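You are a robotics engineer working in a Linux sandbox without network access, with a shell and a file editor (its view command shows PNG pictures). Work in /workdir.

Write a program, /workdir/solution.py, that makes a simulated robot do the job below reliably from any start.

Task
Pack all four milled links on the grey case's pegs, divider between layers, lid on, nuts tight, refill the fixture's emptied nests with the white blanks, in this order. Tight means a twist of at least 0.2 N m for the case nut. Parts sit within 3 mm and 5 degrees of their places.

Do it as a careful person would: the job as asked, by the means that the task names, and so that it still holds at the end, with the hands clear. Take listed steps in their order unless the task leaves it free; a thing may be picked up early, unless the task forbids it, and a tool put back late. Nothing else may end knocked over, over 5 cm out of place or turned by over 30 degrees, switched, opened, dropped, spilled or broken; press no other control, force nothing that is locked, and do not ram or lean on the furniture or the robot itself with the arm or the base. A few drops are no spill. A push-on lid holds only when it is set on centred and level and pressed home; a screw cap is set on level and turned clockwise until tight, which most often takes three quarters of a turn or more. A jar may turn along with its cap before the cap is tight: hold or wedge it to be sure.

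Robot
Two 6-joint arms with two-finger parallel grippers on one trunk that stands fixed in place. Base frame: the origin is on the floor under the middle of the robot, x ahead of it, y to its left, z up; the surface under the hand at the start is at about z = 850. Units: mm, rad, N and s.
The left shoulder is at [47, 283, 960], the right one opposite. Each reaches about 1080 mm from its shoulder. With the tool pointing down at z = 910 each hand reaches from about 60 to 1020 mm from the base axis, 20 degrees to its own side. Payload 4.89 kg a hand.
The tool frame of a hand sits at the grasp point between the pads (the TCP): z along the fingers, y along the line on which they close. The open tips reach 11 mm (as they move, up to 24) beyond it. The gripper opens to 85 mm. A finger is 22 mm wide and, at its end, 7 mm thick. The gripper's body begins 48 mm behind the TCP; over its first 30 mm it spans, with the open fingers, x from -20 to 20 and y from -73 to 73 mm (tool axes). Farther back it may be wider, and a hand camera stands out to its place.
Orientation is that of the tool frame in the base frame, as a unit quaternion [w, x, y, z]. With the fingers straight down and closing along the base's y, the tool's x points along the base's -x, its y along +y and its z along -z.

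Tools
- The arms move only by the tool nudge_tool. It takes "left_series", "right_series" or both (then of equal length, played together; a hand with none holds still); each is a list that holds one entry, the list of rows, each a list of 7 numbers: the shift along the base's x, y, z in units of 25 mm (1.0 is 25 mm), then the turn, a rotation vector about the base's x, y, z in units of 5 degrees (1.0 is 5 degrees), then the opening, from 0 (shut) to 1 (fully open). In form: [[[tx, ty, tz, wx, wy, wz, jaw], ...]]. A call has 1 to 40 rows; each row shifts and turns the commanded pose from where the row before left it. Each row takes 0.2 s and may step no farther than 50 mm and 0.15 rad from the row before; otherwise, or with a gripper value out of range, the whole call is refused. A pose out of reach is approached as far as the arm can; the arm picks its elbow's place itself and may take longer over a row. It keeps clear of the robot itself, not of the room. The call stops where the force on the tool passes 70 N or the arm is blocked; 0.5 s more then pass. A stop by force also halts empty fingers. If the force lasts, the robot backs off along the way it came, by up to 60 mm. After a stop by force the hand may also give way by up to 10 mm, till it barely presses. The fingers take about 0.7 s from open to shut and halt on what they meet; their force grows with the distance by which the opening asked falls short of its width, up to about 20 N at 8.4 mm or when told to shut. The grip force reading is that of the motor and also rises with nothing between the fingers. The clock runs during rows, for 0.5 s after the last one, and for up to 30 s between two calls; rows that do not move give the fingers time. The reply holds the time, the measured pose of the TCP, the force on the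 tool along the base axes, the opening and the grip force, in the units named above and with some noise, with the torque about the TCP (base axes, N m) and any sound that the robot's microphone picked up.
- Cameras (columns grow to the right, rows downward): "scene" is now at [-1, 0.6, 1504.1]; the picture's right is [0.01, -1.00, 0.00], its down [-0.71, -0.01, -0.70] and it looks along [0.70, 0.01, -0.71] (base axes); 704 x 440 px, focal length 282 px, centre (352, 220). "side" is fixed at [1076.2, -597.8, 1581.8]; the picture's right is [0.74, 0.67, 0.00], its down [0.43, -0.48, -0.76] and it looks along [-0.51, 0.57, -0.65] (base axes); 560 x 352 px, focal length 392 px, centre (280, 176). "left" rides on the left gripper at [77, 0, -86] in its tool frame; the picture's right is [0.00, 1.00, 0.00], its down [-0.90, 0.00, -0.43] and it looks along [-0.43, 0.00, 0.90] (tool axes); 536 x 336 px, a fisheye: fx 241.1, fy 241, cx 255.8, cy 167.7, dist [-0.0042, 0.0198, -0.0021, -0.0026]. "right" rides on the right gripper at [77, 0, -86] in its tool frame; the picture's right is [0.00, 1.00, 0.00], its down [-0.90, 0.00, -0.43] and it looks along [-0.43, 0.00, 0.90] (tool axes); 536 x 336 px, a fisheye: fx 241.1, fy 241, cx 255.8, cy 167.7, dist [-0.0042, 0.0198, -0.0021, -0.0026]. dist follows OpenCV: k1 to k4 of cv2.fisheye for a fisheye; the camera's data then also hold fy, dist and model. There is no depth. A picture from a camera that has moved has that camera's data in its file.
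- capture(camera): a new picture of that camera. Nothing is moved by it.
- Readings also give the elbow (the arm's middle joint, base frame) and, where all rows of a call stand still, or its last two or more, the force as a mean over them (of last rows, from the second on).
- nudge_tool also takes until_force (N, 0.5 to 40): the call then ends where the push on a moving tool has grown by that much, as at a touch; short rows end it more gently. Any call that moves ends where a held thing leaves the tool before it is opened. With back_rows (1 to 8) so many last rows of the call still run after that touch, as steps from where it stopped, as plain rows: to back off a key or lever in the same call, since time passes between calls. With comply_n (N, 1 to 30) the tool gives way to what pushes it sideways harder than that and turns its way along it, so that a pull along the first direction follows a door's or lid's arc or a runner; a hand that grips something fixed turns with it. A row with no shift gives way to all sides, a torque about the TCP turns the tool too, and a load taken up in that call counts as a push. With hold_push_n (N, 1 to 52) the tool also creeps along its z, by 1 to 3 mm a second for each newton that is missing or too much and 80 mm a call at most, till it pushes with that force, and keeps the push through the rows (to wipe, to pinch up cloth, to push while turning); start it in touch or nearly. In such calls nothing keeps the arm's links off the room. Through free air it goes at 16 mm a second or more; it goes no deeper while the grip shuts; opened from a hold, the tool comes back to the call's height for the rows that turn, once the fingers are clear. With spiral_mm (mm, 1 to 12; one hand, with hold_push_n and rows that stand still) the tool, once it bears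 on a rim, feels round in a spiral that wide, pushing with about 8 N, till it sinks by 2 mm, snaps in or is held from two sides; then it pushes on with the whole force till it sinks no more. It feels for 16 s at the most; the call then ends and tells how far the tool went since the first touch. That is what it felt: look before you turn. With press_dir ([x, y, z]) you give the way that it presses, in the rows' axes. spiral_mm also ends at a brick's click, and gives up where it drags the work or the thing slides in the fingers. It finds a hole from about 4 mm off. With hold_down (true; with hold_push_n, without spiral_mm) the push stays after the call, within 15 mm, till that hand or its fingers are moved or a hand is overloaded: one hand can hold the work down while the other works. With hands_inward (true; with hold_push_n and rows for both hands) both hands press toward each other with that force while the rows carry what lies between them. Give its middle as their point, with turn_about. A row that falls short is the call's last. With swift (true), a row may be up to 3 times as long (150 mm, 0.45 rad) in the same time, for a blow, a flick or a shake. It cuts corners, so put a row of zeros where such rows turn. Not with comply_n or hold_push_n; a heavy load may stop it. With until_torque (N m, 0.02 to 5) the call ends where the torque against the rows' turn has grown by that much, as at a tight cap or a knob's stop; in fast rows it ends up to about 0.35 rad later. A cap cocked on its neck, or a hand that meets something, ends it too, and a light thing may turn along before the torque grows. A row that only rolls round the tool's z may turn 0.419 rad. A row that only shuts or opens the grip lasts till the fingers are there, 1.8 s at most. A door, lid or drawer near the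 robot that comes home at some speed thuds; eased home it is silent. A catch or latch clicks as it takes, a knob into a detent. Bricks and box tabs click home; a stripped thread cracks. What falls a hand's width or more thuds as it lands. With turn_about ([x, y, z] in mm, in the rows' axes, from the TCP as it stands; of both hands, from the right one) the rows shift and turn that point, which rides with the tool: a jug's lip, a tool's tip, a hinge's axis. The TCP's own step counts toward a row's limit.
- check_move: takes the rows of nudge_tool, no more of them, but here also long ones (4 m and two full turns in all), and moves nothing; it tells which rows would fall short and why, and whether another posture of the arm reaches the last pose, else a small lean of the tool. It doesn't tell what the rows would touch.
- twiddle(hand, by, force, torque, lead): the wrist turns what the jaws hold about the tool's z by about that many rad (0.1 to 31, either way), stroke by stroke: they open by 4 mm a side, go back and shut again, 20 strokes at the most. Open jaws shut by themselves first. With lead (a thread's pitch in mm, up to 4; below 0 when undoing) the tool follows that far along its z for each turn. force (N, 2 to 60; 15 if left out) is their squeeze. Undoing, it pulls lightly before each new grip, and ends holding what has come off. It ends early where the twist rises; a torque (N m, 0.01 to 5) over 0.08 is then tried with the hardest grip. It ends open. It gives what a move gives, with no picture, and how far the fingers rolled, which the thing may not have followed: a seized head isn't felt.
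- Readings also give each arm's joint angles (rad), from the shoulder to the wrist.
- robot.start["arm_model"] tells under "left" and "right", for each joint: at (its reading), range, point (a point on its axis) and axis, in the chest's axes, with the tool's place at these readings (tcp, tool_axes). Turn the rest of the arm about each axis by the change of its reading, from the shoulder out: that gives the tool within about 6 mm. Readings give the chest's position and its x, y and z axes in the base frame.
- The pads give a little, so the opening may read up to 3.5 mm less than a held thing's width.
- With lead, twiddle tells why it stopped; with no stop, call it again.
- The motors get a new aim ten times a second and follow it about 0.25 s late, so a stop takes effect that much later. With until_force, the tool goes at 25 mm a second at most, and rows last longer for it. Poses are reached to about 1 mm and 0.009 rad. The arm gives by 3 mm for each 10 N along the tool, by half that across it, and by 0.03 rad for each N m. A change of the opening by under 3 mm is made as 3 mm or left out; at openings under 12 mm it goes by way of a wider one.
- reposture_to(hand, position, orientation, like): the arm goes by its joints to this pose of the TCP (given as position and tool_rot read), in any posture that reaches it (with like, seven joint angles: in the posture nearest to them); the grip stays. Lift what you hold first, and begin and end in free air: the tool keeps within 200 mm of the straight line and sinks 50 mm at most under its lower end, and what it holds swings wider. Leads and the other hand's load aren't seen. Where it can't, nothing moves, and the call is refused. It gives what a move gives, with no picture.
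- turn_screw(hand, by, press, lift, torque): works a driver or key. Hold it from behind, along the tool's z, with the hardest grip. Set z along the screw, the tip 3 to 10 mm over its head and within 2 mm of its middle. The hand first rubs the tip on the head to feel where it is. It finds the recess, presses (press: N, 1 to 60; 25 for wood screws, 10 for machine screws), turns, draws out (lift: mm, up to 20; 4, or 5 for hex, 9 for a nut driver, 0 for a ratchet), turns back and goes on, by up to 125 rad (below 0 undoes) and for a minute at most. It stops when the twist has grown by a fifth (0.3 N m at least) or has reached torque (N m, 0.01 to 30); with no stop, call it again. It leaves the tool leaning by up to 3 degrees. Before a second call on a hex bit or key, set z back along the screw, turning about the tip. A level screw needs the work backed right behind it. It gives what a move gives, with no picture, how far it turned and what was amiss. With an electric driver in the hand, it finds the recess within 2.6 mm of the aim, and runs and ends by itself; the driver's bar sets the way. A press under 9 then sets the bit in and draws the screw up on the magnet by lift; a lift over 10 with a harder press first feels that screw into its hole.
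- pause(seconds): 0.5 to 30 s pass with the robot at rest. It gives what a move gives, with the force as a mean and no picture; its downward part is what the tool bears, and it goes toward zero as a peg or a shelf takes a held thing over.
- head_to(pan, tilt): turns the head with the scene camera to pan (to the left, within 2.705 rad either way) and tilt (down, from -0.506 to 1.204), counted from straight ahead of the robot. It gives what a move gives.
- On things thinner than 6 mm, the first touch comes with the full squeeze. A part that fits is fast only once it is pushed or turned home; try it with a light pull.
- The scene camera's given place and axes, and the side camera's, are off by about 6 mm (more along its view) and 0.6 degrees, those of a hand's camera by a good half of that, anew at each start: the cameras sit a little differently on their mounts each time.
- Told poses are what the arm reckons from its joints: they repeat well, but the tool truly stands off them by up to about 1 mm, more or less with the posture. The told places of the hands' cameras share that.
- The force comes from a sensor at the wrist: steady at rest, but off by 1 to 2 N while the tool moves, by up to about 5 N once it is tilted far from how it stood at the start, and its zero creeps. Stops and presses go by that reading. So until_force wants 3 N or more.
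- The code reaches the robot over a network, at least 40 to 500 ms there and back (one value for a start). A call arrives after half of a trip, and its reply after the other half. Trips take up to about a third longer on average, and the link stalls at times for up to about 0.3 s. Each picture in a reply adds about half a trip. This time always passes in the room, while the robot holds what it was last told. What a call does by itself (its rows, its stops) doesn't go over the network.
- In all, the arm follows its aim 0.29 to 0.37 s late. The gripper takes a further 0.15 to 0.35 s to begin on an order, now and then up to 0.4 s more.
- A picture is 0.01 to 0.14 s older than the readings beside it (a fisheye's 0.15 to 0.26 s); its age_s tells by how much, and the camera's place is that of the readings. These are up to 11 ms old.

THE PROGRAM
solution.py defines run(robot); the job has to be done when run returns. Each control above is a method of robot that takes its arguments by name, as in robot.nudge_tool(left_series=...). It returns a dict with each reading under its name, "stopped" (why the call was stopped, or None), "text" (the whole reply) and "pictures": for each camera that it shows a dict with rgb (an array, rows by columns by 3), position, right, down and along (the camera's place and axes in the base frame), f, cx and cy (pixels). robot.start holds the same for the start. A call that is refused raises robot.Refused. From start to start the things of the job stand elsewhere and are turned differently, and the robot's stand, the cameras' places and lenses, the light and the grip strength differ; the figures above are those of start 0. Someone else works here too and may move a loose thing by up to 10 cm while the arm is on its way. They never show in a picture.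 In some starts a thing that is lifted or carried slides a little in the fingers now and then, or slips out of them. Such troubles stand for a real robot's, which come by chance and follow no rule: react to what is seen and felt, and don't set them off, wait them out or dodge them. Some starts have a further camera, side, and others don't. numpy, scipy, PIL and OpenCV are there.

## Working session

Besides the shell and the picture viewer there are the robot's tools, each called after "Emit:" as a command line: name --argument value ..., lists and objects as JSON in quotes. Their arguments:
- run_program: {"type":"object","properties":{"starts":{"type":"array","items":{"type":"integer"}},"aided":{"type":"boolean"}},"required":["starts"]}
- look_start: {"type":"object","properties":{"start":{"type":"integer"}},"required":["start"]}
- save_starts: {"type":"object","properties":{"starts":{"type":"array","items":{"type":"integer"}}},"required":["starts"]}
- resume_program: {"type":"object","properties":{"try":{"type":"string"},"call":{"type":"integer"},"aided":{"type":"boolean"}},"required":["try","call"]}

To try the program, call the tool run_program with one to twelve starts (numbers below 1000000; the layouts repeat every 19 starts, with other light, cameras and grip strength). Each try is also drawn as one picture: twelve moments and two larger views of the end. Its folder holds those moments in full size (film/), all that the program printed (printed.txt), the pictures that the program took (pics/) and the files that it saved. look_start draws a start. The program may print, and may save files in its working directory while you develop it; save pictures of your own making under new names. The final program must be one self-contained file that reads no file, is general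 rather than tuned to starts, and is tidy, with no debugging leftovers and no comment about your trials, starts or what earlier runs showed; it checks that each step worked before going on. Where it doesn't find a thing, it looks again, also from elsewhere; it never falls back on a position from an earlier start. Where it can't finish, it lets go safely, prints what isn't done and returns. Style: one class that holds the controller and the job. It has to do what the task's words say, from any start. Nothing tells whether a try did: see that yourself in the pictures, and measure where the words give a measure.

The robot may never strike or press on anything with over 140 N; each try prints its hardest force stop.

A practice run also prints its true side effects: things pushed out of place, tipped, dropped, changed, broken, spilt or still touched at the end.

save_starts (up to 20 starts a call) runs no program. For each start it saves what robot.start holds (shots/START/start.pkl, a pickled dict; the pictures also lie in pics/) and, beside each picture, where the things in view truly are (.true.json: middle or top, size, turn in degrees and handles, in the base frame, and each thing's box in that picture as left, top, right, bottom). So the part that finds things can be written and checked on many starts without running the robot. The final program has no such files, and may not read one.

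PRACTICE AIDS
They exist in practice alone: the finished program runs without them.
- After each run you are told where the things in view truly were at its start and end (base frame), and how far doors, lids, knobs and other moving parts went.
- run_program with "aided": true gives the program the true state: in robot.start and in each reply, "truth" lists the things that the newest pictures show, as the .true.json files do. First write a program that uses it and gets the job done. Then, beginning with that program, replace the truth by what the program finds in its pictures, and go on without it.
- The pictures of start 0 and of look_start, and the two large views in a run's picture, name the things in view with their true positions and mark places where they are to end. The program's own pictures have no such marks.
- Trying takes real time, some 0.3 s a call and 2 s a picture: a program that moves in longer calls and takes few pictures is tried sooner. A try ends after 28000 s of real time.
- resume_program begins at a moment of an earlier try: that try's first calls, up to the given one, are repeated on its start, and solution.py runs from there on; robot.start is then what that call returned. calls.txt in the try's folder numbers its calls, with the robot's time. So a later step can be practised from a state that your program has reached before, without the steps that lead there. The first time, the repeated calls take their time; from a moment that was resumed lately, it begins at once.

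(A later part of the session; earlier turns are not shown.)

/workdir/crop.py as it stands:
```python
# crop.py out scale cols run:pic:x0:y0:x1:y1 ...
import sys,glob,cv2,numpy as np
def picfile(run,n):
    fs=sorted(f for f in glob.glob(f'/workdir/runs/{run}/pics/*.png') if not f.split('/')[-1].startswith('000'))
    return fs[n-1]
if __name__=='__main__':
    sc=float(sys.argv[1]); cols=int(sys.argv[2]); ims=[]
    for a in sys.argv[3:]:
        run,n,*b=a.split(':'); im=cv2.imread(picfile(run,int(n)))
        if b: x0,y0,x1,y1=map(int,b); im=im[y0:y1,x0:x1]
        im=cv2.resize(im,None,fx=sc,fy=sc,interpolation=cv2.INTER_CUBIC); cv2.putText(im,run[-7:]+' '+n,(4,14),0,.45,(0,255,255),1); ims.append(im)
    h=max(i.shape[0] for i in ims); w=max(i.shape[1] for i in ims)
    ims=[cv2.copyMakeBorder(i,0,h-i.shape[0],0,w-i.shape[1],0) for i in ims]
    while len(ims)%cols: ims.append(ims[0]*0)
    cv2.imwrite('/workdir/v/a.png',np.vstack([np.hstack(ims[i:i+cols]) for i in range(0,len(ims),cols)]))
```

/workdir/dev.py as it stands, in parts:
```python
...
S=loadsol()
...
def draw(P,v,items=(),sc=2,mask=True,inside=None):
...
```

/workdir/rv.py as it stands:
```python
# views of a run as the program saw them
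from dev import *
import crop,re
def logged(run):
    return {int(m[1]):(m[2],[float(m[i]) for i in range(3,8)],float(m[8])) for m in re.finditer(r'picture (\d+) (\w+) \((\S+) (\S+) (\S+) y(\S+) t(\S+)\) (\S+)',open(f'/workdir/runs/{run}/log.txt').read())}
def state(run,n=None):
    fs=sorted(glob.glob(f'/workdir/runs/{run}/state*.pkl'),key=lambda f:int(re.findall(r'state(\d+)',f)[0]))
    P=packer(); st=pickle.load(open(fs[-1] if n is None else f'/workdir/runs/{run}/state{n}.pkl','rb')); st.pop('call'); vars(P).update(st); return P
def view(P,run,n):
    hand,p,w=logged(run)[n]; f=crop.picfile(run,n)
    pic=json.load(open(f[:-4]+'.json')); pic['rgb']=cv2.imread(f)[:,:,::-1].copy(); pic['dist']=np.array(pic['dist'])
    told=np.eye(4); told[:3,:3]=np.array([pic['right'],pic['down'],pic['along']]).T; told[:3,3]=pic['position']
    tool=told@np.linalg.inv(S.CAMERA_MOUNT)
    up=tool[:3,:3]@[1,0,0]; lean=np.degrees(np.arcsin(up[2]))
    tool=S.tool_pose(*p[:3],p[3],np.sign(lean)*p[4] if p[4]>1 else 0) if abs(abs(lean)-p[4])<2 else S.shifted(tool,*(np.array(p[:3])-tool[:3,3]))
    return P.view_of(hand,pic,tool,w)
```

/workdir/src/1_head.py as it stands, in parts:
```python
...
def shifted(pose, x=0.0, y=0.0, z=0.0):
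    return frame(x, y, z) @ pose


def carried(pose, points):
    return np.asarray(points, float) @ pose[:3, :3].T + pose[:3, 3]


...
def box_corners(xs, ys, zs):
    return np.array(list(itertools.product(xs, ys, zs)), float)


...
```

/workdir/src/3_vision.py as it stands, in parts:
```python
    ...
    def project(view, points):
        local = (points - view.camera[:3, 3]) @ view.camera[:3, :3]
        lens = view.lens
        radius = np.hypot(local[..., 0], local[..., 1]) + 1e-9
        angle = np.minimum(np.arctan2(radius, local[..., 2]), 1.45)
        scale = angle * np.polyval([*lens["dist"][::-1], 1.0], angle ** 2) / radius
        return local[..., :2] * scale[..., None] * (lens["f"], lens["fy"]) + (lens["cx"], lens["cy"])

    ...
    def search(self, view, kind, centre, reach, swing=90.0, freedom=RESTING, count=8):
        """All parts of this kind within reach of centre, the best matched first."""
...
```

Emit:
run_program --starts '[0,1,3,13]' --aided true

```text
start 0: the program ran to its end; ended at 1789 s after 760 calls; force stops 0; side effects: none; picture: runs/021_start0/film.png
truly, at the start (base frame, mm): milled link middle [806.0, 101.0, 935.0], turned 0.0 degrees; milled link middle [806.0, 457.0, 935.0], turned 0.0 degrees; milled link middle [638.0, -350.0, 862.0], turned -2.0 degrees; milled link middle [706.0, -350.0, 862.0], turned 3.0 degrees; case divider middle [504.0, 128.0, 860.0], turned 97.0 degrees; case lid middle [446.0, -186.0, 861.0], turned -90.0 degrees; case nut middle [454.0, -60.0, 858.0], turned -12.0 degrees; case nut middle [521.0, 12.0, 858.0], turned -14.0 degrees; white blank middle [523.0, 254.0, 858.0], turned -67.0 degrees; white blank middle [458.0, 345.0, 858.0], turned 66.0 degrees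; aluminium blank middle [638.0, -180.0, 862.0], turned 2.0 degrees; link case middle [655.0, -25.0, 879.0], turned 0.0 degrees; four-nest fixture middle [816.0, 285.0, 922.0], turned 0.0 degrees; aluminium blank middle [706.0, -177.0, 862.0], turned -3.0 degrees; tray for blanks middle [745.0, -180.0, 861.0], turned 0.0 degrees
truly, at the end (base frame, mm): milled link middle [681.0, -25.0, 881.0], turned -2.0 degrees; milled link middle [623.0, -24.0, 881.0], turned 179.0 degrees; milled link middle [622.0, -23.0, 862.0], turned 179.0 degrees; milled link middle [681.0, -24.0, 862.0], turned 179.0 degrees; case divider middle [652.0, -25.0, 880.0], turned 179.0 degrees; case lid middle [652.0, -24.0, 904.0], turned 179.0 degrees; case nut middle [570.0, -23.0, 905.0], turned -119.0 degrees; case nut middle [734.0, -26.0, 905.0], turned -114.0 degrees; white blank middle [806.0, 457.0, 935.0], turned 0.0 degrees; white blank middle [752.0, 461.0, 856.0], turned 0.0 degrees
truly, parts that move: vise screw turns from 0 (shut) to 1080 (open) degrees: 0 at the start, 0 to 0 on the way, 0 at the end; sliding jaw slides from -1 (shut) to 12 (open) mm: 0.1 at the start, 0.1 to 0.1 on the way, 0.1 at the end; spindle guard turns from 0 (shut) to 100 (open) degrees: 0 at the start, 0 to 0 on the way, -0 at the end; near left ball plunger slides from 0 (shut) to 2 (open) mm: -0 at the start, -0 to -0 on the way, -0 at the end; far left ball plunger slides from 0 (shut) to 2 (open) mm: -0 at the start, -0 to -0 on the way, -0 at the end
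Setback: the link slipped out of the fingers.
Setback: the link slipped out of the fingers.
Setback: the divider slipped out of the fingers.
Setback: the link slipped out of the fingers.
Setback: the fingers did not get hold of the link.
Setback: the fingers did not get hold of the bar on edge.
Setback: the fingers did not get hold of the bar on edge.
Setback: the fingers did not get hold of the link.
Setback: the fingers did not get hold of the bar on edge.
Setback: the fingers did not get hold of the bar on edge.
Setback: the fingers did not get hold of the link.
Setback: the fingers did not get hold of the bar on edge.
Setback: the fingers did not get hold of the bar on edge.
Setback: the fingers did not get hold of the bar on edge.
Setback: the nut slipped out of the fingers.
Setback: the blank slipped out of the fingers.
Setback: the blank slipped out of the fingers.
Setback: the fingers did not get hold of the blank.
Setback: the fingers did not get hold of the blank.
Setback: the fingers did not get hold of the bar on edge.
Setback: the fingers did not get hold of the blank.
Setback: the fingers did not get hold of the bar on edge.
The job is done.

start 1: the program ran to its end; ended at 1237 s after 482 calls; force stops 0; side effects: none; picture: runs/021_start1/film.png
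truly, at the start (base frame, mm): milled link middle [856.0, 51.0, 935.0], turned 0.0 degrees; milled link middle [856.0, 407.0, 935.0], turned 0.0 degrees; milled link middle [688.0, -400.0, 862.0], turned -2.0 degrees; milled link middle [756.0, -400.0, 862.0], turned 3.0 degrees; case divider middle [545.0, 80.0, 860.0], turned 94.0 degrees; case lid middle [560.0, -295.0, 861.0], turned 89.0 degrees; case nut middle [554.0, -113.0, 858.0], turned -37.0 degrees; case nut middle [519.0, -40.0, 858.0], turned 146.0 degrees; white blank middle [555.0, 188.0, 858.0], turned 95.0 degrees; white blank middle [574.0, 301.0, 858.0], turned 63.0 degrees; four-nest fixture middle [866.0, 235.0, 922.0], turned 0.0 degrees; spindle guard middle [756.0, 598.0, 1343.0], turned to 0.0 degrees (shut 0.0, open 100.0); aluminium blank middle [915.0, 407.0, 935.0], turned 0.0 degrees; link case middle [705.0, -75.0, 879.0], turned 0.0 degrees; aluminium blank middle [688.0, -230.0, 862.0], turned 2.0 degrees
truly, at the end (base frame, mm): milled link middle [732.0, -75.0, 862.0], turned -1.0 degrees; milled link middle [856.0, 407.0, 935.0], turned 0.0 degrees; milled link middle [365.0, 1.0, 858.0], turned 0.0 degrees; milled link middle [674.0, -74.0, 862.0], turned -1.0 degrees; case divider middle [703.0, -75.0, 880.0], turned 179.0 degrees; case lid middle [560.0, -295.0, 861.0], turned 89.0 degrees; case nut middle [554.0, -113.0, 858.0], turned -37.0 degrees; case nut middle [519.0, -40.0, 858.0], turned 146.0 degrees; white blank middle [555.0, 188.0, 858.0], turned 95.0 degrees; white blank middle [574.0, 301.0, 858.0], turned 63.0 degrees
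truly, parts that move: spindle guard turns from 0 (shut) to 100 (open) degrees: 0 at the start, 0 to 0 on the way, 0 at the end; vise screw turns from 0 (shut) to 1080 (open) degrees: 0 at the start, 0 to 0 on the way, 0 at the end; sliding jaw slides from -1 (shut) to 12 (open) mm: 0.1 at the start, 0.1 to 0.1 on the way, 0.1 at the end; near left ball plunger slides from 0 (shut) to 2 (open) mm: -0 at the start, -0 to -0 on the way, -0 at the end
Setback: the link slipped out of the fingers.
Setback: the fingers did not get hold of the link.
Setback: the link did not go into its place.
Setback: the link slipped out of the fingers.
Setback: the divider slipped out of the fingers.
Setback: the fingers did not get hold of the link.
Setback: the fingers did not get hold of the bar on edge.
Setback: the fingers did not get hold of the bar on edge.
Setback: the fingers did not get hold of the bar on edge.
Setback: the fingers did not get hold of the bar on edge.
Setback: the fingers did not get hold of the bar on edge.
Setback: the fingers did not get hold of the bar on edge.
Setback: the fingers did not get hold of the bar on edge.
Setback: the fingers did not get hold of the bar on edge.
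Setback: the fingers did not get hold of the bar on edge.
Setback: the fingers did not get hold of the bar on edge.
Setback: the fingers did not get hold of the bar on edge.
Setback: the fingers did not get hold of the bar on edge.
Setback: the fingers did not get hold of the bar on edge.
Stopped: too many setbacks. Not done: the third link, the fourth link, the lid, the far nut, the near nut, the right blank, the left blank.

start 3: the program ran to its end; ended at 1536 s after 687 calls; force stops 0; side effects: none; picture: runs/021_start3/film.png
truly, at the start (base frame, mm): milled link middle [906.0, 1.0, 935.0], turned 0.0 degrees; milled link middle [906.0, 357.0, 935.0], turned 0.0 degrees; milled link middle [738.0, -450.0, 862.0], turned -2.0 degrees; milled link middle [806.0, -450.0, 862.0], turned 3.0 degrees; case divider middle [598.0, 36.0, 860.0], turned 101.0 degrees; case lid middle [593.0, -322.0, 861.0], turned 78.0 degrees; case nut middle [545.0, -111.0, 858.0], turned 10.0 degrees; case nut middle [592.0, -122.0, 858.0], turned -14.0 degrees; white blank middle [566.0, 149.0, 858.0], turned 88.0 degrees; white blank middle [584.0, 236.0, 858.0], turned 86.0 degrees; aluminium blank middle [738.0, -280.0, 862.0], turned 2.0 degrees; link case middle [755.0, -125.0, 879.0], turned 0.0 degrees; aluminium blank middle [806.0, -277.0, 862.0], turned -3.0 degrees; spindle guard middle [806.0, 548.0, 1343.0], turned to 0.0 degrees (shut 0.0, open 100.0); tray for blanks middle [845.0, -280.0, 861.0], turned 0.0 degrees
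truly, at the end (base frame, mm): milled link middle [788.0, -127.0, 881.0], turned -1.0 degrees; milled link middle [730.0, -125.0, 881.0], turned 178.0 degrees; milled link middle [787.0, -126.0, 862.0], turned -1.0 degrees; milled link middle [730.0, -124.0, 862.0], turned 179.0 degrees; case divider middle [759.0, -126.0, 880.0], turned 179.0 degrees; case lid middle [759.0, -125.0, 904.0], turned -1.0 degrees; case nut middle [841.0, -127.0, 905.0], turned -87.0 degrees; case nut middle [677.0, -123.0, 905.0], turned -116.0 degrees; white blank middle [906.0, 357.0, 935.0], turned 0.0 degrees; white blank middle [906.0, 1.0, 935.0], turned 180.0 degrees
truly, parts that move: spindle guard turns from 0 (shut) to 100 (open) degrees: 0 at the start, 0 to 0 on the way, 0 at the end; sliding jaw slides from -1 (shut) to 12 (open) mm: 0.1 at the start, 0.1 to 0.1 on the way, 0.1 at the end; near left ball plunger slides from 0 (shut) to 2 (open) mm: -0 at the start, -0 to -0 on the way, -0 at the end
Setback: the link slipped out of the fingers.
Setback: the fingers did not get hold of the link.
Setback: the fingers did not get hold of the link.
Setback: the fingers did not get hold of the bar on edge.
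Setback: the link slipped out of the fingers.
Setback: the link slipped out of the fingers.
Setback: the divider slipped out of the fingers.
Setback: the link slipped out of the fingers.
Setback: the link slipped out of the fingers.
Setback: the nut slipped out of the fingers.
Setback: the nut slipped out of the fingers.
The job is done.

start 13: the program ran to its end; ended at 908 s after 341 calls; force stops 0; side effects: none; picture: runs/021_start13/film.png
truly, at the start (base frame, mm): milled link middle [806.0, -49.0, 935.0], turned 0.0 degrees; milled link middle [806.0, 307.0, 935.0], turned 0.0 degrees; milled link middle [638.0, -500.0, 862.0], turned -2.0 degrees; milled link middle [706.0, -500.0, 862.0], turned 3.0 degrees; case divider middle [501.0, -24.0, 860.0], turned 84.0 degrees; case lid middle [479.0, -355.0, 861.0], turned 126.0 degrees; case nut middle [493.0, -190.0, 858.0], turned -23.0 degrees; case nut middle [517.0, -140.0, 858.0], turned -18.0 degrees; white blank middle [492.0, 98.0, 858.0], turned 106.0 degrees; white blank middle [493.0, 221.0, 858.0], turned 99.0 degrees; aluminium blank middle [638.0, -330.0, 862.0], turned 2.0 degrees; link case middle [655.0, -175.0, 879.0], turned 0.0 degrees; aluminium blank middle [706.0, -327.0, 862.0], turned -3.0 degrees; four-nest fixture middle [816.0, 135.0, 922.0], turned 0.0 degrees; tray for blanks middle [745.0, -330.0, 861.0], turned 0.0 degrees; aluminium blank middle [774.0, -330.0, 862.0], turned 1.0 degrees
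truly, at the end (base frame, mm): milled link middle [732.0, -92.0, 858.0], turned 46.0 degrees; milled link middle [806.0, 307.0, 935.0], turned 0.0 degrees; milled link middle [612.0, -167.0, 862.0], turned -5.0 degrees; milled link middle [670.0, -172.0, 862.0], turned -5.0 degrees; case divider middle [636.0, -169.0, 890.0], turned 175.0 degrees; case lid middle [479.0, -355.0, 861.0], turned 126.0 degrees; case nut middle [493.0, -190.0, 858.0], turned -23.0 degrees; case nut middle [517.0, -140.0, 858.0], turned -18.0 degrees; white blank middle [492.0, 98.0, 858.0], turned 106.0 degrees; white blank middle [493.0, 221.0, 858.0], turned 99.0 degrees; aluminium blank middle [638.0, -330.0, 862.0], turned 2.0 degrees; aluminium blank middle [706.0, -327.0, 862.0], turned -3.0 degrees
truly, parts that move: sliding jaw slides from -1 (shut) to 12 (open) mm: 0.1 at the start, 0.1 to 0.1 on the way, 0.1 at the end; near left ball plunger slides from 0 (shut) to 2 (open) mm: -0 at the start, -0 to -0 on the way, -0 at the end
Setback: the divider slipped out of the fingers.
Setback: the link slipped out of the fingers.
Setback: the fingers did not get hold of the link.
Setback: the fingers did not get hold of the bar on edge.
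Setback: the fingers did not get hold of the bar on edge.
Setback: the fingers did not get hold of the bar on edge.
Setback: the fingers did not get hold of the bar on edge.
Setback: the fingers did not get hold of the bar on edge.
Setback: the fingers did not get hold of the bar on edge.
Setback: the fingers did not get hold of the link.
Setback: the fingers did not get hold of the link.
Setback: the fingers did not get hold of the bar on edge.
Setback: the fingers did not get hold of the bar on edge.
Setback: the fingers did not get hold of the bar on edge.
Setback: the fingers did not get hold of the bar on edge.
Stopped: too many setbacks. Not done: the third link, the fourth link, the lid, the far nut, the near nut, the right blank, the left blank.
```

```bash
cd /workdir; cat > rl.sh <<'EOF'
#!/bin/bash
# rescue log: rl.sh run [from] [to]
sed -n "/${2:-=====}/,/${3:-ZZZ}/p" /workdir/runs/$1/log.txt | sed -E 's/stopped in row.*as was asked.*/TOUCH/; s/\[np.float.*//; s/ hol [0-9.]+ seen/ seen/g; s/ dbt [0-9.]+//g; s/np.float64//g' | awk '/^   picture/{p=p" "$2; next} {if(p!=""){print "    pics" p; p=""}; print}' | grep -E "=====|DROP|SETBACK|inspect|seize|  grip|laid|SOUND|pocket|pics|STOP${4}" | cut -c1-${W:-210}
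EOF
chmod +x rl.sh; ./rl.sh 021_start0 "===== link right" "===== link left" | head -70
```

```text
===== link right nest 436.4 call 210
    pics 52
  grip left link (806.1 100.9 955.9 y89.99 t25.44) short 0.8 width 31.7 19.8 [0.7, -0.8, -0.8]
    pics 53
DROPPED link [684.4 -25.6 925.7] 0.0 [([685.0, -26.0, 881.0], -1.0, 0), ([626.0, -25.0, 862.0], 180.0, 0), ([684.0, -25.0, 862.0], 180.0, 0)]
!!!!! SETBACK the link slipped out of the fingers call 224 (684.7 -25.9 897.9 y90.39 t0.12)
    pics 55
    pics 56 57
  inspect [685. -26. 873.] <link (684.8 -25.8 873.1 y-90.73 t1.13) sup 1.00 seen 1.00>1.00 <link (684.8 -25.8 873.1 y-90.73 t1.12) sup 1.00 seen 1.00>1.00 <link (684.8 -25.8 873.1 y-90.72 t1.14) sup 1.00 seen 1
  seize <link (684.8 -25.8 873.1 y-90.73 t1.13) sup 1.00 seen 1.00> ('left', '(685.9 18.9 900.9 y89.27 t37.77)', (13.1))
  grip left link (685.9 18.9 900.9 y89.27 t37.77) short 12.4 width 42.1 0.1 [1.2, 0.2, -2.0]
!!!!! SETBACK the fingers did not get hold of the link call 236 (684.8 -25.8 873.1 y-90.73 t1.13)
    pics 58
    pics 59 60
  inspect [685. -26. 873.] <link (684.4 -26.1 873.2 y-90.68 t1.52) sup 1.00 seen 1.00>1.00 <link (684.3 -26.0 873.2 y-90.70 t1.52) sup 1.00 seen 1.00>1.00 <link (684.3 -26.1 873.2 y-90.70 t1.55) sup 1.00 seen 1
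  seize <bar on edge (711.0 -26.4 845.7 y86.39 t7.44) sup 0.97 seen 0.83> ('left', '(711.9 -56.3 892.2 y-93.61 t7.44)', (9.8))
  grip left bar on edge (711.9 -56.3 892.2 y-93.61 t7.44) short 20.2 width 26.8 1.1 [0.1, -0.1, -0.6]
!!!!! SETBACK the fingers did not get hold of the bar on edge call 248 (711.0 -26.4 845.7 y86.39 t7.44)
    pics 61
    pics 62 63
  inspect [684. -26. 874.] <link (683.2 -26.2 873.3 y-91.16 t1.58) sup 1.00 seen 1.00>1.00 <link (683.2 -26.2 873.3 y-91.16 t1.55) sup 1.00 seen 1.00>1.00 <link (683.2 -26.2 873.3 y88.85 t1.56) sup 1.00 seen 1.
  seize <bar on edge (714.8 -29.6 840.1 y-91.95 t3.06) sup 0.97 seen 0.86> ('left', '(712.7 -62.4 884.7 y88.05 t3.06)', (8.2))
  grip left bar on edge (712.7 -62.4 884.7 y88.05 t3.06) short 28.4 width 25.5 0.8 [-0.3, -0.2, 0.2]
!!!!! SETBACK the fingers did not get hold of the bar on edge call 260 (714.8 -29.6 840.1 y-91.95 t3.06)
    pics 64
    pics 65 66
  inspect [684. -26. 873.] <link (683.0 -26.2 873.3 y-91.19 t1.61) sup 1.00 seen 1.00>1.00 <link (683.0 -26.2 873.3 y88.82 t1.64) sup 1.00 seen 1.00>1.00 <link (683.0 -26.2 873.3 y88.82 t1.61) sup 1.00 seen 1.0
  seize <link (683.0 -26.2 873.3 y-91.19 t1.61) sup 1.00 seen 1.00> ('left', '(684.5 8.7 899.3 y-91.19 t1.61)', (10.9))
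  grip left link (684.5 8.7 899.3 y-91.19 t1.61) short 11.8 width 41.6 0.2 [0.8, -0.2, 0.8]
!!!!! SETBACK the fingers did not get hold of the link call 272 (683.0 -26.2 873.3 y-91.19 t1.61)
    pics 67
    pics 68 69
  inspect [684. -27. 873.] <link (683.2 -26.3 873.2 y-91.16 t1.29) sup 1.00 seen 1.00>1.00 <link (683.2 -26.3 873.2 y88.84 t1.30) sup 1.00 seen 1.00>1.00 <link (683.2 -26.2 873.2 y88.84 t1.31) sup 1.00 seen 1.0
  seize <bar on edge (709.5 -33.3 846.1 y-93.53 t6.51) sup 0.96 seen 0.85> ('left', '(710.4 -64.1 892.1 y86.47 t6.51)', (-2.7))
  grip left bar on edge (710.4 -64.1 892.1 y86.47 t6.51) short 20.5 width 26.5 0.4 [0.7, 0.2, -1.1]
!!!!! SETBACK the fingers did not get hold of the bar on edge call 284 (709.5 -33.3 846.1 y-93.53 t6.51)
    pics 70
    pics 71 72
  inspect [681. -26. 874.] <link (680.1 -26.1 873.2 y-90.80 t1.65) sup 1.00 seen 1.00>1.00 <link (680.1 -26.1 873.2 y-90.80 t1.64) sup 1.00 seen 1.00>1.00 <link (680.1 -26.1 873.2 y-90.80 t1.66) sup 1.00 seen 1
  seize <bar on edge (706.7 -26.6 845.0 y-91.71 t4.31) sup 0.97 seen 0.87> ('left', '(710.6 9.8 886.5 y88.29 t4.31)', (-4.6))
  grip left bar on edge (710.6 9.8 886.5 y88.29 t4.31) short 25.1 width 26.5 0.2 [-0.3, 0.1, -0.6]
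!!!!! SETBACK the fingers did not get hold of the bar on edge call 296 (706.7 -26.6 845.0 y-91.71 t4.31)
    pics 73
    pics 74 75
  inspect [681. -27. 874.] <link (680.2 -26.1 873.3 y-90.83 t1.51) sup 1.00 seen 1.00>1.00 <link (680.2 -26.1 873.3 y-90.84 t1.52) sup 1.00 seen 1.00>1.00 <link (680.2 -26.1 873.3 y-90.84 t1.53) sup 1.00 seen 1
  seize <link (680.2 -26.1 873.3 y-90.83 t1.51) sup 1.00 seen 1.00> ('left', '(680.3 -68.0 901.7 y-90.83 t25.57)', (9.2))
  grip left link (680.3 -68.0 901.7 y-90.83 t25.57) short 11.0 width 42.4 1.0 [0.6, 0.9, -0.1]
!!!!! SETBACK the fingers did not get hold of the link call 308 (680.2 -26.1 873.3 y-90.83 t1.51)
    pics 76
    pics 77 78
  inspect [681. -26. 873.] <link (680.2 -26.1 873.2 y-90.92 t1.32) sup 1.00 seen 1.00>1.00 <link (680.2 -26.1 873.2 y89.07 t1.34) sup 1.00 seen 1.00>1.00 <link (680.2 -26.1 873.2 y-90.93 t1.33) sup 1.00 seen 1.
  seize <bar on edge (708.1 -35.3 842.1 y-91.19 t3.69) sup 0.93 seen 0.84> ('left', '(710.1 -70.0 885.2 y-91.19 t3.69)', (-4.1))
  grip left bar on edge (710.1 -70.0 885.2 y-91.19 t3.69) short 30.3 width 26.8 0.6 [0.2, 0.3, 0.3]
!!!!! SETBACK the fingers did not get hold of the bar on edge call 320 (708.1 -35.3 842.1 y-91.19 t3.69)
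    pics 79
    pics 80 81
  inspect [681. -26. 874.] <link (680.3 -26.1 873.3 y-90.84 t1.38) sup 1.00 seen 1.00>1.00 <link (680.3 -26.1 873.3 y-90.84 t1.39) sup 1.00 seen 1.00>1.00 <link (680.3 -26.1 873.3 y-90.84 t1.39) sup 1.00 seen 1
  seize <bar on edge (708.9 -28.9 840.8 y90.32 t4.46) sup 0.97 seen 0.83> ('left', '(711.4 4.0 885.3 y-89.68 t4.46)', (-11.4))
  grip left bar on edge (711.4 4.0 885.3 y-89.68 t4.46) short 26.2 width 25.5 0.2 [-0.9, 0.4, 0.9]
!!!!! SETBACK the fingers did not get hold of the bar on edge call 331 (708.9 -28.9 840.8 y90.32 t4.46)
    pics 82
    pics 83 84
  inspect [681. -26. 874.] <link (680.2 -26.1 873.2 y89.09 t1.42) sup 1.00 seen 1.00>1.00 <link (680.2 -26.1 873.2 y-90.91 t1.40) sup 1.00 seen 1.00>1.00 <link (680.2 -26.1 873.2 y-90.91 t1.41) sup 1.00 seen 1.
  seize <bar on edge (706.9 -26.3 845.3 y91.84 t7.00) sup 0.99 seen 0.85> ('left', '(710.4 -65.6 884.1 y91.84 t7.00)', (-14.4))
  grip left bar on edge (710.4 -65.6 884.1 y91.84 t7.00) short 28.4 width 26.0 0.1 [0.3, 0.6, -0.2]
!!!!! SETBACK the fingers did not get hold of the bar on edge call 343 (706.9 -26.3 845.3 y91.84 t7.00)
    pics 85
    pics 86 87
  inspect [681. -26. 874.] <link (680.1 -26.1 873.4 y-90.89 t1.74) sup 1.00 seen 1.00>1.00 <link (680.1 -26.1 873.4 y-90.88 t1.75) sup 1.00 seen 1.00>1.00 <link (680.1 -26.1 873.4 y-90.89 t1.73) sup 1.00 seen 1
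  seize <link (680.1 -26.1 873.4 y-90.89 t1.74) sup 1.00 seen 1.00> ('left', '(681.1 -16.3 901.1 y89.11 t37.96)', (1.7))
```

```bash
cd /workdir && W=190 ./rl.sh 021_start0 "===== blank" | head -64 | grep -v pics; echo; W=190 ./rl.sh 021_start1 | grep -v pics | head -52
```

```text
===== blank None 1370.4 call 589
  grip left blank (458.6 344.5 879.0 y-24.10 t25.45) short 0.7 width 31.7 19.8 [-0.2, 1.1, -1.3]
DROPPED blank [560.4 247.5 956. ] 0.0 [([523.0, 254.0, 858.0], -67.0, 0), ([516.0, 339.0, 858.0], -97.0, 180)]
!!!!! SETBACK the blank slipped out of the fingers call 601 (559.8 247.3 927.5 y21.08 t0.07)
  inspect [516. 339. 851.] <blank (522.9 253.6 850.4 y22.99 t0.45) sup 1.00 seen 0.98>1.00 <blank (515.7 338.7 850.7 y-7.14 t0.44) sup 0.98 seen 0.93>0.98 <blank (515.7 338.7 850.7 y-7.14 t0
  seize <blank (522.9 253.6 850.4 y22.99 t0.45) sup 1.00 seen 0.98> ('left', '(531.8 257.4 878.2 y22.99 t37.58)', (17.9))
  grip left blank (531.8 257.4 878.2 y22.99 t37.58) short 0.7 width 31.7 19.9 [0.1, -0.3, -1.7]
  laid blank 316.47064550115203 0 0.2
  grip left blank (316.7 -0.5 879.0 y90.05 t25.48) short 0.4 width 31.7 20.0 [-0.1, 0.0, -2.1]
===== blank None 1466.1 call 637
  grip left blank (534.2 336.4 879.0 y-7.18 t25.49) short 0.6 width 31.7 19.5 [0.0, 0.5, -1.5]
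DROPPED blank [805.4 438.  993.4] 0.0 [([752.0, 461.0, 856.0], 0.0, 28)]
!!!!! SETBACK the blank slipped out of the fingers call 659 (805.6 456.8 965.2 y-89.78 t0.11)
  inspect [750. 460. 839.] <blank (748.2 460.8 850.2 y-89.68 t27.50) sup 0.97 seen 1.00>0.94 <bar on edge (753.7 461.1 828.3 y-89.34 t14.82) sup 0.88 seen 1.00>0.86 <bar on edge (715.3 460.7
  seize <blank (748.2 460.8 850.2 y-89.68 t27.50) sup 0.97 seen 1.00> ('left', '(761.3 467.6 875.4 y90.32 t36.63)', (-80.8))
  grip left blank (761.3 467.6 875.4 y90.32 t36.63) short 197.0 width 43.7 2.0 [4.5, 2.6, 4.2]
!!!!! SETBACK the fingers did not get hold of the blank call 671 (748.2 460.8 850.2 y-89.68 t27.50)
  inspect [741. 462. 836.] <blank (748.9 461.3 849.1 y-90.03 t28.14) sup 0.99 seen 0.71>0.96 <bar on edge (752.4 461.3 828.8 y-89.55 t17.04) sup 0.86 seen 1.00>0.84 <blank (753.0 461.6 841.1
  seize <blank (748.9 461.3 849.1 y-90.03 t28.14) sup 0.99 seen 0.71> ('left', '(762.3 454.4 874.2 y-90.03 t37.24)', (-84.2))
  grip left blank (762.3 454.4 874.2 y-90.03 t37.24) short 88.4 width 42.1 0.1 [-1.2, 0.5, -0.2]
!!!!! SETBACK the fingers did not get hold of the blank call 684 (748.9 461.3 849.1 y-90.03 t28.14)
  inspect [750. 457. 845.] <bar on edge (753.1 461.2 828.8 y-89.59 t15.24) sup 0.75 seen 1.00>0.75 <bar on edge (728.2 461.1 841.7 y-89.88 t9.62) sup 0.75 seen 1.00>0.74 <bar on edge (740.5 
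  seize <bar on edge (753.1 461.2 828.8 y-89.59 t15.24) sup 0.75 seen 1.00> ('left', '(764.6 426.0 870.1 y90.41 t15.24)', (-85.0))
  grip left bar on edge (764.6 426.0 870.1 y90.41 t15.24) short 88.7 width 26.5 0.2 [-0.2, -1.1, -2.1]
!!!!! SETBACK the fingers did not get hold of the bar on edge call 696 (753.1 461.2 828.8 y-89.59 t15.24)
  inspect [767. 460. 856.] <bar on edge (830.9 517.6 914.3 y-0.27 t1.49) sup 0.94 seen 0.59>0.91 <blank (748.5 460.9 849.7 y-89.95 t27.59) sup 0.79 seen 1.00>0.79 <blank (744.3 461.1 854.9 y
  seize <bar on edge (830.9 517.6 914.3 y-0.27 t1.49) sup 0.94 seen 0.59> None
  inspect [746. 423. 919.] <blank (748.6 460.8 850.0 y-89.38 t27.64) sup 0.98 seen 1.00>0.93 <blank (753.3 462.4 842.6 y-89.74 t8.44) sup 0.87 seen 1.00>0.86 <bar on edge (757.4 463.5 910.3 
  seize <blank (753.3 462.4 842.6 y-89.74 t8.44) sup 0.87 seen 1.00> ('left', '(749.5 462.2 868.3 y-89.74 t8.44)', (-42.4))
  grip left blank (749.5 462.2 868.3 y-89.74 t8.44) short 65.4 width 42.1 0.2 [0.7, 1.0, -2.9]
!!!!! SETBACK the fingers did not get hold of the blank call 711 (753.3 462.4 842.6 y-89.74 t8.44)
  inspect [767. 452. 869.] <bar on edge (748.0 461.3 831.3 y-89.98 t14.30) sup 0.81 seen 1.00>0.80 <bar on edge (755.1 461.2 831.8 y-90.11 t1.55) sup 0.78 seen 1.00>0.76 <blank (812.4 458.4 
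  seize <bar on edge (748.0 461.3 831.3 y-89.98 t14.30) sup 0.81 seen 1.00> ('left', '(737.4 461.4 872.8 y90.02 t14.30)', (-21.5))
  grip left bar on edge (737.4 461.4 872.8 y90.02 t14.30) short 87.5 width 26.0 0.0 [0.8, 1.0, -0.9]
!!!!! SETBACK the fingers did not get hold of the bar on edge call 723 (748.0 461.3 831.3 y-89.98 t14.30)
  inspect [804. 111. 934.] <blank (806.1 81.5 927.1 y-90.81 t3.56) sup 0.67 seen 1.00>0.65 <bar on edge (781.9 83.0 862.5 y-89.43 t22.15) sup 0.62 seen 1.00>0.61 <bar on edge (782.0 112.7 86
  seize <blank (806.1 81.5 927.1 y-90.81 t3.56) sup 0.67 seen 1.00> ('left', '(806.0 93.0 954.2 y89.19 t41.52)', (16.5))

===== link None 124.2 call 55
  grip right link (687.8 -406.6 882.5 y-92.35 t25.46) short 0.8 width 31.6 33.0 [0.6, -0.6, 2.0]
DROPPED link [733.2 -83.4 958.9] 0.0 [([856.0, 51.0, 935.0], 0.0, 0), ([734.0, -74.0, 862.0], 0.0, 0)]
!!!!! SETBACK the link slipped out of the fingers call 70 (733.6 -75.1 930.0 y-89.87 t0.29)
  inspect [734. -72. 855.] <link (734.2 -73.0 853.9 y-89.79 t0.42) sup 0.98 seen 0.96>0.98 <link (734.2 -73.0 853.9 y-89.79 t0.37) sup 0.97 seen 0.96>0.97 <link (734.3 -73.0 853.9 y-89.78 t0
  seize <link (734.2 -73.0 853.9 y-89.79 t0.42) sup 0.98 seen 0.96> ('right', '(734.6 -117.8 881.8 y-89.79 t37.74)', (7.8))
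  grip right link (734.6 -117.8 881.8 y-89.79 t37.74) short 17.6 width 41.5 0.0 [0.2, -0.7, 2.3]
!!!!! SETBACK the fingers did not get hold of the link call 84 (734.2 -73.0 853.9 y-89.79 t0.42)
  inspect [805.  62. 899.] <link (855.2 51.9 926.6 y-89.76 t1.15) sup 0.93 seen 0.69>0.92 <link (855.2 51.9 926.6 y-89.76 t1.10) sup 0.94 seen 0.69>0.91 <bar on edge (811.6 56.6 866.3 y-89.5
  grip left link (855.6 51.9 954.7 y90.06 t25.50) short 0.9 width 31.6 33.1 [-1.5, 0.4, -0.1]
  laid link 365.6778419587673 0 -0.3
  pocket <link (366.2 -0.5 849.7 y90.02 t0.01) sup 0.98 seen 1.00> 0.066
  grip right link (366.4 -7.6 879.0 y-89.89 t25.48) short 0.5 width 31.6 32.6 [0.2, -1.0, 2.0]
!!!!! SETBACK the link did not go into its place call 168 None
  laid link 365.6778419587673 0 4.4
  grip right link (365.5 -5.7 896.0 y-90.07 t25.49) short 0.6 width 31.6 32.7 [-0.4, -1.0, 0.9]
===== link None 419.2 call 193
  grip right link (756.8 -406.4 882.6 y-86.97 t25.48) short 0.4 width 31.6 32.5 [0.4, 0.2, 2.0]
DROPPED link [ 720.8 -277.3  929.3] 0.0 [([735.0, -323.0, 880.0], 2.0, 0)]
!!!!! SETBACK the link slipped out of the fingers call 206 (720.4 -270.7 900.6 y-88.36 t0.49)
  inspect [ 734. -323.  874.] <link (734.9 -322.3 871.8 y-87.76 t1.07) sup 0.95 seen 1.00>0.94 <link (734.9 -322.3 871.8 y-87.76 t1.08) sup 0.94 seen 1.00>0.94 <link (734.9 -322.3 871.8 y-87
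  seize <link (734.9 -322.3 871.8 y-87.76 t1.07) sup 0.95 seen 1.00> ('right', '(734.5 -322.2 897.8 y-87.76 t1.07)', (21.1))
  grip right link (734.5 -322.2 897.8 y-87.76 t1.07) short 0.3 width 31.6 33.1 [-0.2, -0.3, 0.8]
  laid link 365.6778419587673 0 15.7
  laid link 365.6778419587673 120 -0.3
  pocket <link (365.6 120.8 850.4 y-89.89 t0.02) sup 0.90 seen 1.00> 0.053
  grip left link (365.4 127.5 878.4 y90.40 t25.45) short 0.2 width 31.6 32.5 [-1.5, 0.6, -0.2]
===== divider None 549.5 call 248
  grip left divider (516.8 79.1 882.0 y3.83 t25.39) short 0.8 width 13.9 32.9 [-0.9, 1.2, 0.0]
DROPPED divider [702.5 -51.9 957.2] 0.0 [([699.0, 32.0, 881.0], 179.0, 25)]
!!!!! SETBACK the divider slipped out of the fingers call 260 (703.0 -24.4 925.3 y-0.79 t0.29)
  inspect [700.  26. 876.] <divider (698.9 28.4 870.7 y-0.64 t23.90) sup 0.91 seen 0.89>0.91 <divider (698.9 28.3 870.8 y-0.65 t23.94) sup 0.91 seen 0.89>0.91 <divider (698.4 27.4 866.7 y-1.
  seize <divider (698.9 28.4 870.7 y-0.64 t23.90) sup 0.91 seen 0.89> ('left', '(698.2 8.9 912.1 y89.72 t23.90)', (20.6))
  grip left divider (698.2 8.9 912.1 y89.72 t23.90) short 1.0 width 13.9 32.6 [-1.8, 0.7, 0.1]
  laid divider 365.6778419587673 0 15.4
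  laid divider 365.6778419587673 120 -0.8
  grip left divider (364.8 92.3 881.9 y89.97 t25.51) short 0.9 width 13.9 33.4 [-0.9, 0.1, -0.1]
===== link right nest 670.2 call 302
  grip left link (855.5 52.1 955.0 y90.02 t25.49) short 0.5 width 0.0 19.7 [-1.7, 0.4, 0.2]
!!!!! SETBACK the fingers did not get hold of the link call 310 (855.5 51.7 926.6 y90.02 t0.01)
  inspect [730.  33. 908.] <bar on edge (771.8 51.9 896.9 y-92.53 t5.43) sup 0.81 seen 0.69>0.79 <bar on edge (699.6 52.3 868.6 y-91.38 t7.62) sup 0.81 seen 1.00>0.79 <bar on edge (704.6 54.
  seize <bar on edge (771.8 51.9 896.9 y-92.53 t5.43) sup 0.81 seen 0.69> ('left', '(774.8 54.7 939.6 y-92.53 t5.43)', (20.8))
  grip left bar on edge (774.8 54.7 939.6 y-92.53 t5.43) short 0.6 width 0.0 23.7 [-2.0, 0.5, -0.3]
!!!!! SETBACK the fingers did not get hold of the bar on edge call 322 (771.8 51.9 896.9 y-92.53 t5.43)
  inspect [722.  34. 892.] <bar on edge (788.3 -15.6 848.8 y-85.67 t6.40) sup 0.88 seen 0.74>0.87 <bar on edge (699.0 53.1 864.3 y-90.31 t4.45) sup 0.76 seen 1.00>0.76 <bar on edge (705.2 56
  seize <bar on edge (788.3 -15.6 848.8 y-85.67 t6.40) sup 0.88 seen 0.74> ('left', '(785.9 14.3 895.4 y94.33 t6.40)', (-19.1))
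  grip left bar on edge (785.9 14.3 895.4 y94.33 t6.40) short 65.5 width 25.5 0.1 [-2.9, 0.3, 0.6]
!!!!! SETBACK the fingers did not get hold of the bar on edge call 334 (788.3 -15.6 848.8 y-85.67 t6.40)
  inspect [731.  34. 915.] <bar on edge (792.8 -2.7 823.1 y-83.21 t44.11) sup 0.88 seen 0.79>0.87 <bar on edge (798.3 56.6 864.9 y-90.09 t8.00) sup 0.91 seen 0.75>0.87 <bar on edge (773.8 53
  seize <bar on edge (792.8 -2.7 823.1 y-83.21 t44.11) sup 0.88 seen 0.79> None
  inspect [814.  69. 882.] <bar on edge (802.3 76.6 872.8 y-88.79 t12.51) sup 0.81 seen 1.00>0.74 <bar on edge (802.3 76.6 872.8 y-88.80 t12.53) sup 0.81 seen 1.00>0.74 <bar on edge (803.9 7
  seize <bar on edge (802.3 76.6 872.8 y-88.79 t12.51) sup 0.81 seen 1.00> ('left', '(811.0 109.3 916.6 y-88.79 t12.51)', (-12.6))
```

```bash
cd /workdir && python3 - <<'EOF'
import glob,re
n=0
for d in sorted(glob.glob('runs/0*_start*')):
    try: L=open(d+'/log.txt').read().splitlines()
    except: continue
    if any('DROPPED' in l for l in L): continue
    g=None; grips=0; out=[]
    for i,l in enumerate(L):
        if l.startswith('  grip'): g=l; grips+=1
        if 'slipped' in l and g:
            m=[x for x in L[max(0,i-3):i] if x.startswith('   move')]
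            a=re.search(r'\((\S+) (\S+) (\S+) ',g); b=re.search(r'-> \((\S+) (\S+) (\S+) ',m[-1]) if m else None
            out.append((g.split()[2], b and [round(float(y)-float(x)) for x,y in zip(a.groups(),b.groups())]))
    if grips>3: print(d[5:],grips,out)
EOF
```

```text
012_start1 10 []
012_start15 10 []
012_start21 10 []
012_start3 15 [('link', [0, 0, 71])]
012_start6 8 [('lid', [60, 61, 75])]
012_start8 11 [('link', [0, 0, 24])]
014_start11 10 []
014_start14 10 []
014_start16 11 []
014_start17 10 []
014_start18 12 [('link', [0, 0, 41]), ('link', [-18, 1, 41])]
014_start19 4 [('divider', [1, -1, 24])]
014_start20 10 []
014_start23 11 [('divider', [0, 0, 70]), ('nut', [-1, -1, 117])]
014_start25 12 [('blank', [0, 0, 24])]
014_start32 7 []
015_start0 14 []
015_start11 14 []
015_start3 8 []
015_start7 14 []
016_start38 10 []
016_start39 10 []
016_start41 10 []
016_start51 10 []
016_start53 10 []
019_start40 10 []
019_start42 10 []
019_start43 16 []
019_start44 12 [('link', [-1, 0, 23])]
019_start45 10 []
019_start46 10 []
019_start47 10 []
019_start51 10 []
```

```bash
cd /workdir && ./rl.sh 021_start0 "DROPPED blank .805" | grep -E "pics" | head -5; ./rl.sh 021_start1 | grep -A8 "call 84" | cut -c1-100; ls runs/021_start1/fresh* | head -3; python3 - <<'EOF'
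import cv2,glob,re,numpy as np
def fr(run): return sorted(glob.glob(f'runs/{run}/fresh*.png'),key=lambda f:int(re.findall(r'fresh(\d+)',f)[0]))
a=fr('021_start1'); b=fr('021_start0'); c=fr('021_start13'); print(a,b[-9:],c)
fs=[a[0],a[1],a[6],b[-7],b[-1],c[1]]; print(fs)
ims=[cv2.imread(f) for f in fs]
cv2.imwrite('v/a.png',np.vstack([np.hstack(ims[:3]),np.hstack(ims[3:])]))
EOF
```

```text
    pics 134
    pics 135 136
    pics 137
    pics 138 139
    pics 140
!!!!! SETBACK the fingers did not get hold of the link call 84 (734.2 -73.0 853.9 y-89.79 t0.42)
    pics 27
    pics 28 29
  inspect [805.  62. 899.] <link (855.2 51.9 926.6 y-89.76 t1.15) sup 0.93 seen 0.69>0.92 <link (855
    pics 30
  grip left link (855.6 51.9 954.7 y90.06 t25.50) short 0.9 width 31.6 33.1 [-1.5, 0.4, -0.1]
  laid link 365.6778419587673 0 -0.3
    pics 31
  pocket <link (366.2 -0.5 849.7 y90.02 t0.01) sup 0.98 seen 1.00> 0.066
runs/021_start1/fresh101.png
runs/021_start1/fresh106.png
runs/021_start1/fresh24.png
['runs/021_start1/fresh24.png', 'runs/021_start1/fresh27.png', 'runs/021_start1/fresh45.png', 'runs/021_start1/fresh56.png', 'runs/021_start1/fresh64.png', 'runs/021_start1/fresh67.png', 'runs/021_start1/fresh70.png', 'runs/021_start1/fresh75.png', 'runs/021_start1/fresh78.png', 'runs/021_start1/fresh81.png', 'runs/021_start1/fresh84.png', 'runs/021_start1/fresh87.png', 'runs/021_start1/fresh90.png', 'runs/021_start1/fresh95.png', 'runs/021_start1/fresh98.png', 'runs/021_start1/fresh101.png', 'runs/021_start1/fresh106.png'] ['runs/021_start0/fresh85.png', 'runs/021_start0/fresh109.png', 'runs/021_start0/fresh120.png', 'runs/021_start0/fresh134.png', 'runs/021_start0/fresh137.png', 'runs/021_start0/fresh140.png', 'runs/021_start0/fresh143.png', 'runs/021_start0/fresh148.png', 'runs/021_start0/fresh151.png']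 ['runs/021_start13/fresh31.png', 'runs/021_start13/fresh39.png', 'runs/021_start13/fresh42.png', 'runs/021_start13/fresh45.png', 'runs/021_start13/fresh48.png', 'runs/021_start13/fresh51.png', 'runs/021_start13/fresh54.png', 'runs/021_start13/fresh57.png', 'runs/021_start13/fresh60.png', 'runs/021_start13/fresh63.png', 'runs/021_start13/fresh66.png', 'runs/021_start13/fresh69.png', 'runs/021_start13/fresh72.png', 'runs/021_start13/fresh75.png']
['runs/021_start1/fresh24.png', 'runs/021_start1/fresh27.png', 'runs/021_start1/fresh70.png', 'runs/021_start0/fresh120.png', 'runs/021_start0/fresh151.png', 'runs/021_start13/fresh39.png']
```

View /workdir/v/a.png

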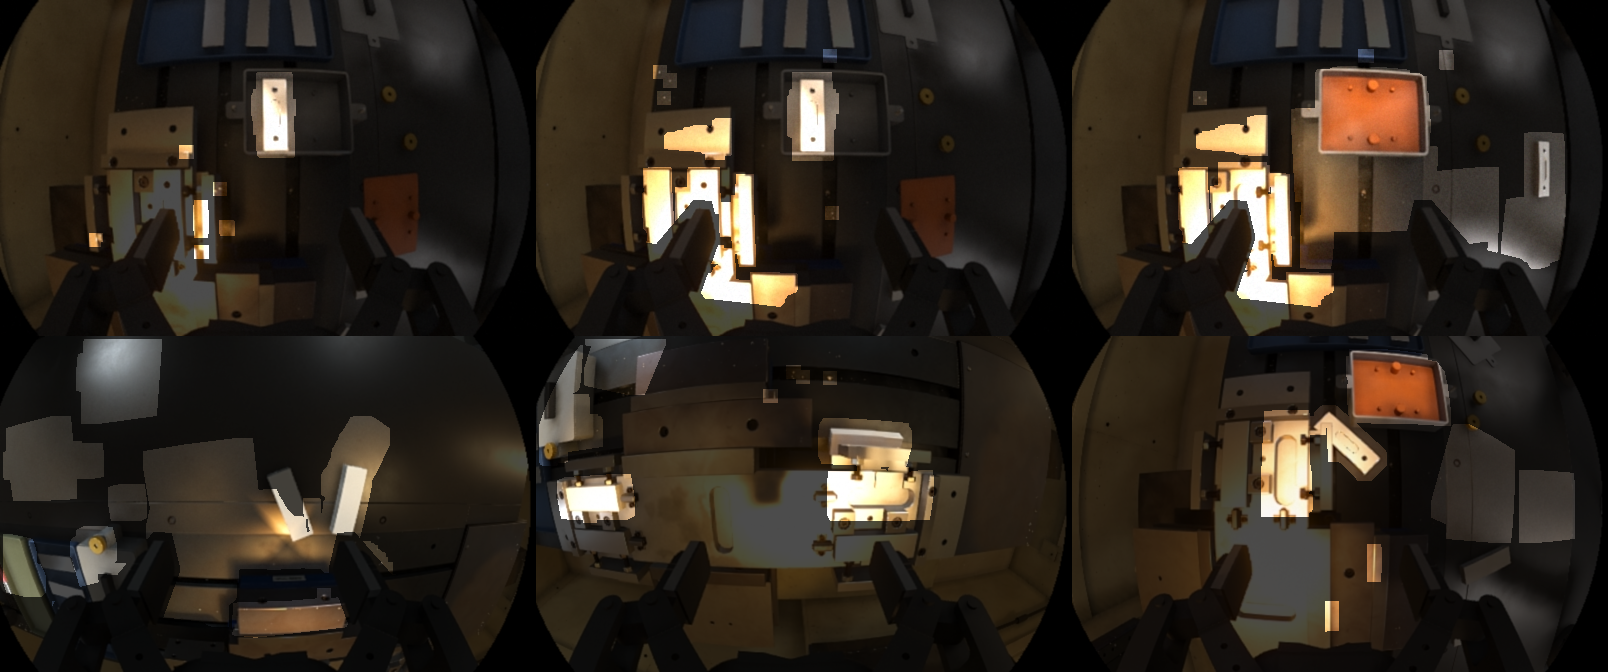

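```bash
cd /workdir && cat > t26.py <<'EOF'
from rv import *
import sys
run='021_start0'; P=state(run); N=P.nests['right nest']
B=S.shifted(N,z=-77)
def box(im,v,lo,hi,z0,z1,col,sc):
    c=S.box_corners((lo[0],hi[0]),(lo[1],hi[1]),(z0,z1))
    for i in range(8):
        for j in (1,2,4):
            if not i&j:
                pts=S.carried(B,np.linspace(c[i],c[i|j],20)); cv2.polylines(im,[((P.project(v,pts)*sc+(sc-1)/2)*16).astype(np.int32)],False,col,1,cv2.LINE_AA,4)
boxes=eval(open('boxes.txt').read())
ims=[]
for n in map(int,sys.argv[1:]):
    v=view(P,run,n); sc=1.5; im=draw(P,v,[],sc,mask=False); im=(255*(im/255.)**0.7).astype(np.uint8)
    for k,b in enumerate(boxes): box(im,v,*b,[(0,255,0),(255,0,255),(255,255,0),(0,0,255)][k%4],sc)
    ims.append(im)
cv2.imwrite('v/a.png',np.vstack([np.hstack(ims[i:i+2]) for i in range(0,len(ims),2)]))
EOF
echo "[]" > boxes.txt; grep -E "picture (13[4-9]|14[0-9]|15[0-3]|1[6-9]|20) " runs/021_start0/log.txt | cut -c1-70 | head -30; python3 t26.py 134 135 136 18
```

```text
   picture 16 left (759.6 31.5 1079.5 y90.10 t25.58) 85.3 t 83.0
   picture 17 left (646.1 -25.9 1002.9 y0.02 t9.99) 85.3 t 88.9
   picture 18 left (805.7 133.0 1017.4 y89.88 t25.48) 85.3 t 95.1
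   picture 19 left (806.5 355.6 1079.6 y-0.14 t9.76) 85.3 t 99.1
   picture 20 right (707.0 -358.2 956.2 y-86.87 t25.40) 85.3 t 108.1
   picture 134 left (806.1 354.6 1079.9 y-0.03 t9.65) 85.3 t 1513.8
   picture 135 left (730.9 409.6 979.2 y0.03 t9.88) 85.3 t 1521.6
   picture 136 left (709.7 509.6 938.9 y-0.00 t25.07) 85.3 t 1523.6
   picture 137 left (805.9 355.3 1080.2 y-0.16 t9.66) 85.3 t 1549.9
   picture 138 left (721.5 411.4 978.9 y-0.22 t9.76) 85.3 t 1558.0
   picture 139 left (700.1 511.5 938.9 y0.16 t24.96) 85.3 t 1560.0
   picture 140 left (806.6 356.5 1078.9 y0.21 t9.64) 85.3 t 1585.0
   picture 141 left (730.7 407.0 978.4 y0.11 t10.21) 85.3 t 1593.1
   picture 142 left (709.2 506.9 938.3 y-0.00 t25.07) 85.3 t 1595.1
   picture 143 left (806.6 356.9 1080.5 y-0.27 t9.65) 85.3 t 1618.4
   picture 144 left (727.4 411.5 981.5 y-0.09 t24.96) 85.3 t 1626.2
   picture 145 left (767.1 478.8 981.6 y-89.91 t25.56) 85.3 t 1630.5
   picture 146 left (727.2 373.6 1004.0 y-0.10 t10.10) 85.3 t 1641.7
   picture 147 left (706.0 473.7 995.2 y-0.09 t24.96) 85.3 t 1643.7
   picture 148 left (805.6 355.3 1079.6 y-0.26 t9.76) 84.8 t 1666.6
   picture 149 left (726.3 402.5 981.2 y-0.22 t25.29) 84.8 t 1674.5
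   picture 150 left (766.0 470.0 981.5 y-89.67 t25.24) 84.8 t 1678.6
   picture 151 left (806.1 354.9 1078.8 y0.06 t9.78) 85.3 t 1701.9
   picture 152 left (804.4 93.4 1013.5 y89.85 t25.50) 85.3 t 1711.4
   picture 153 left (813.8 161.1 1019.4 y0.10 t9.87) 85.3 t 1715.3
```

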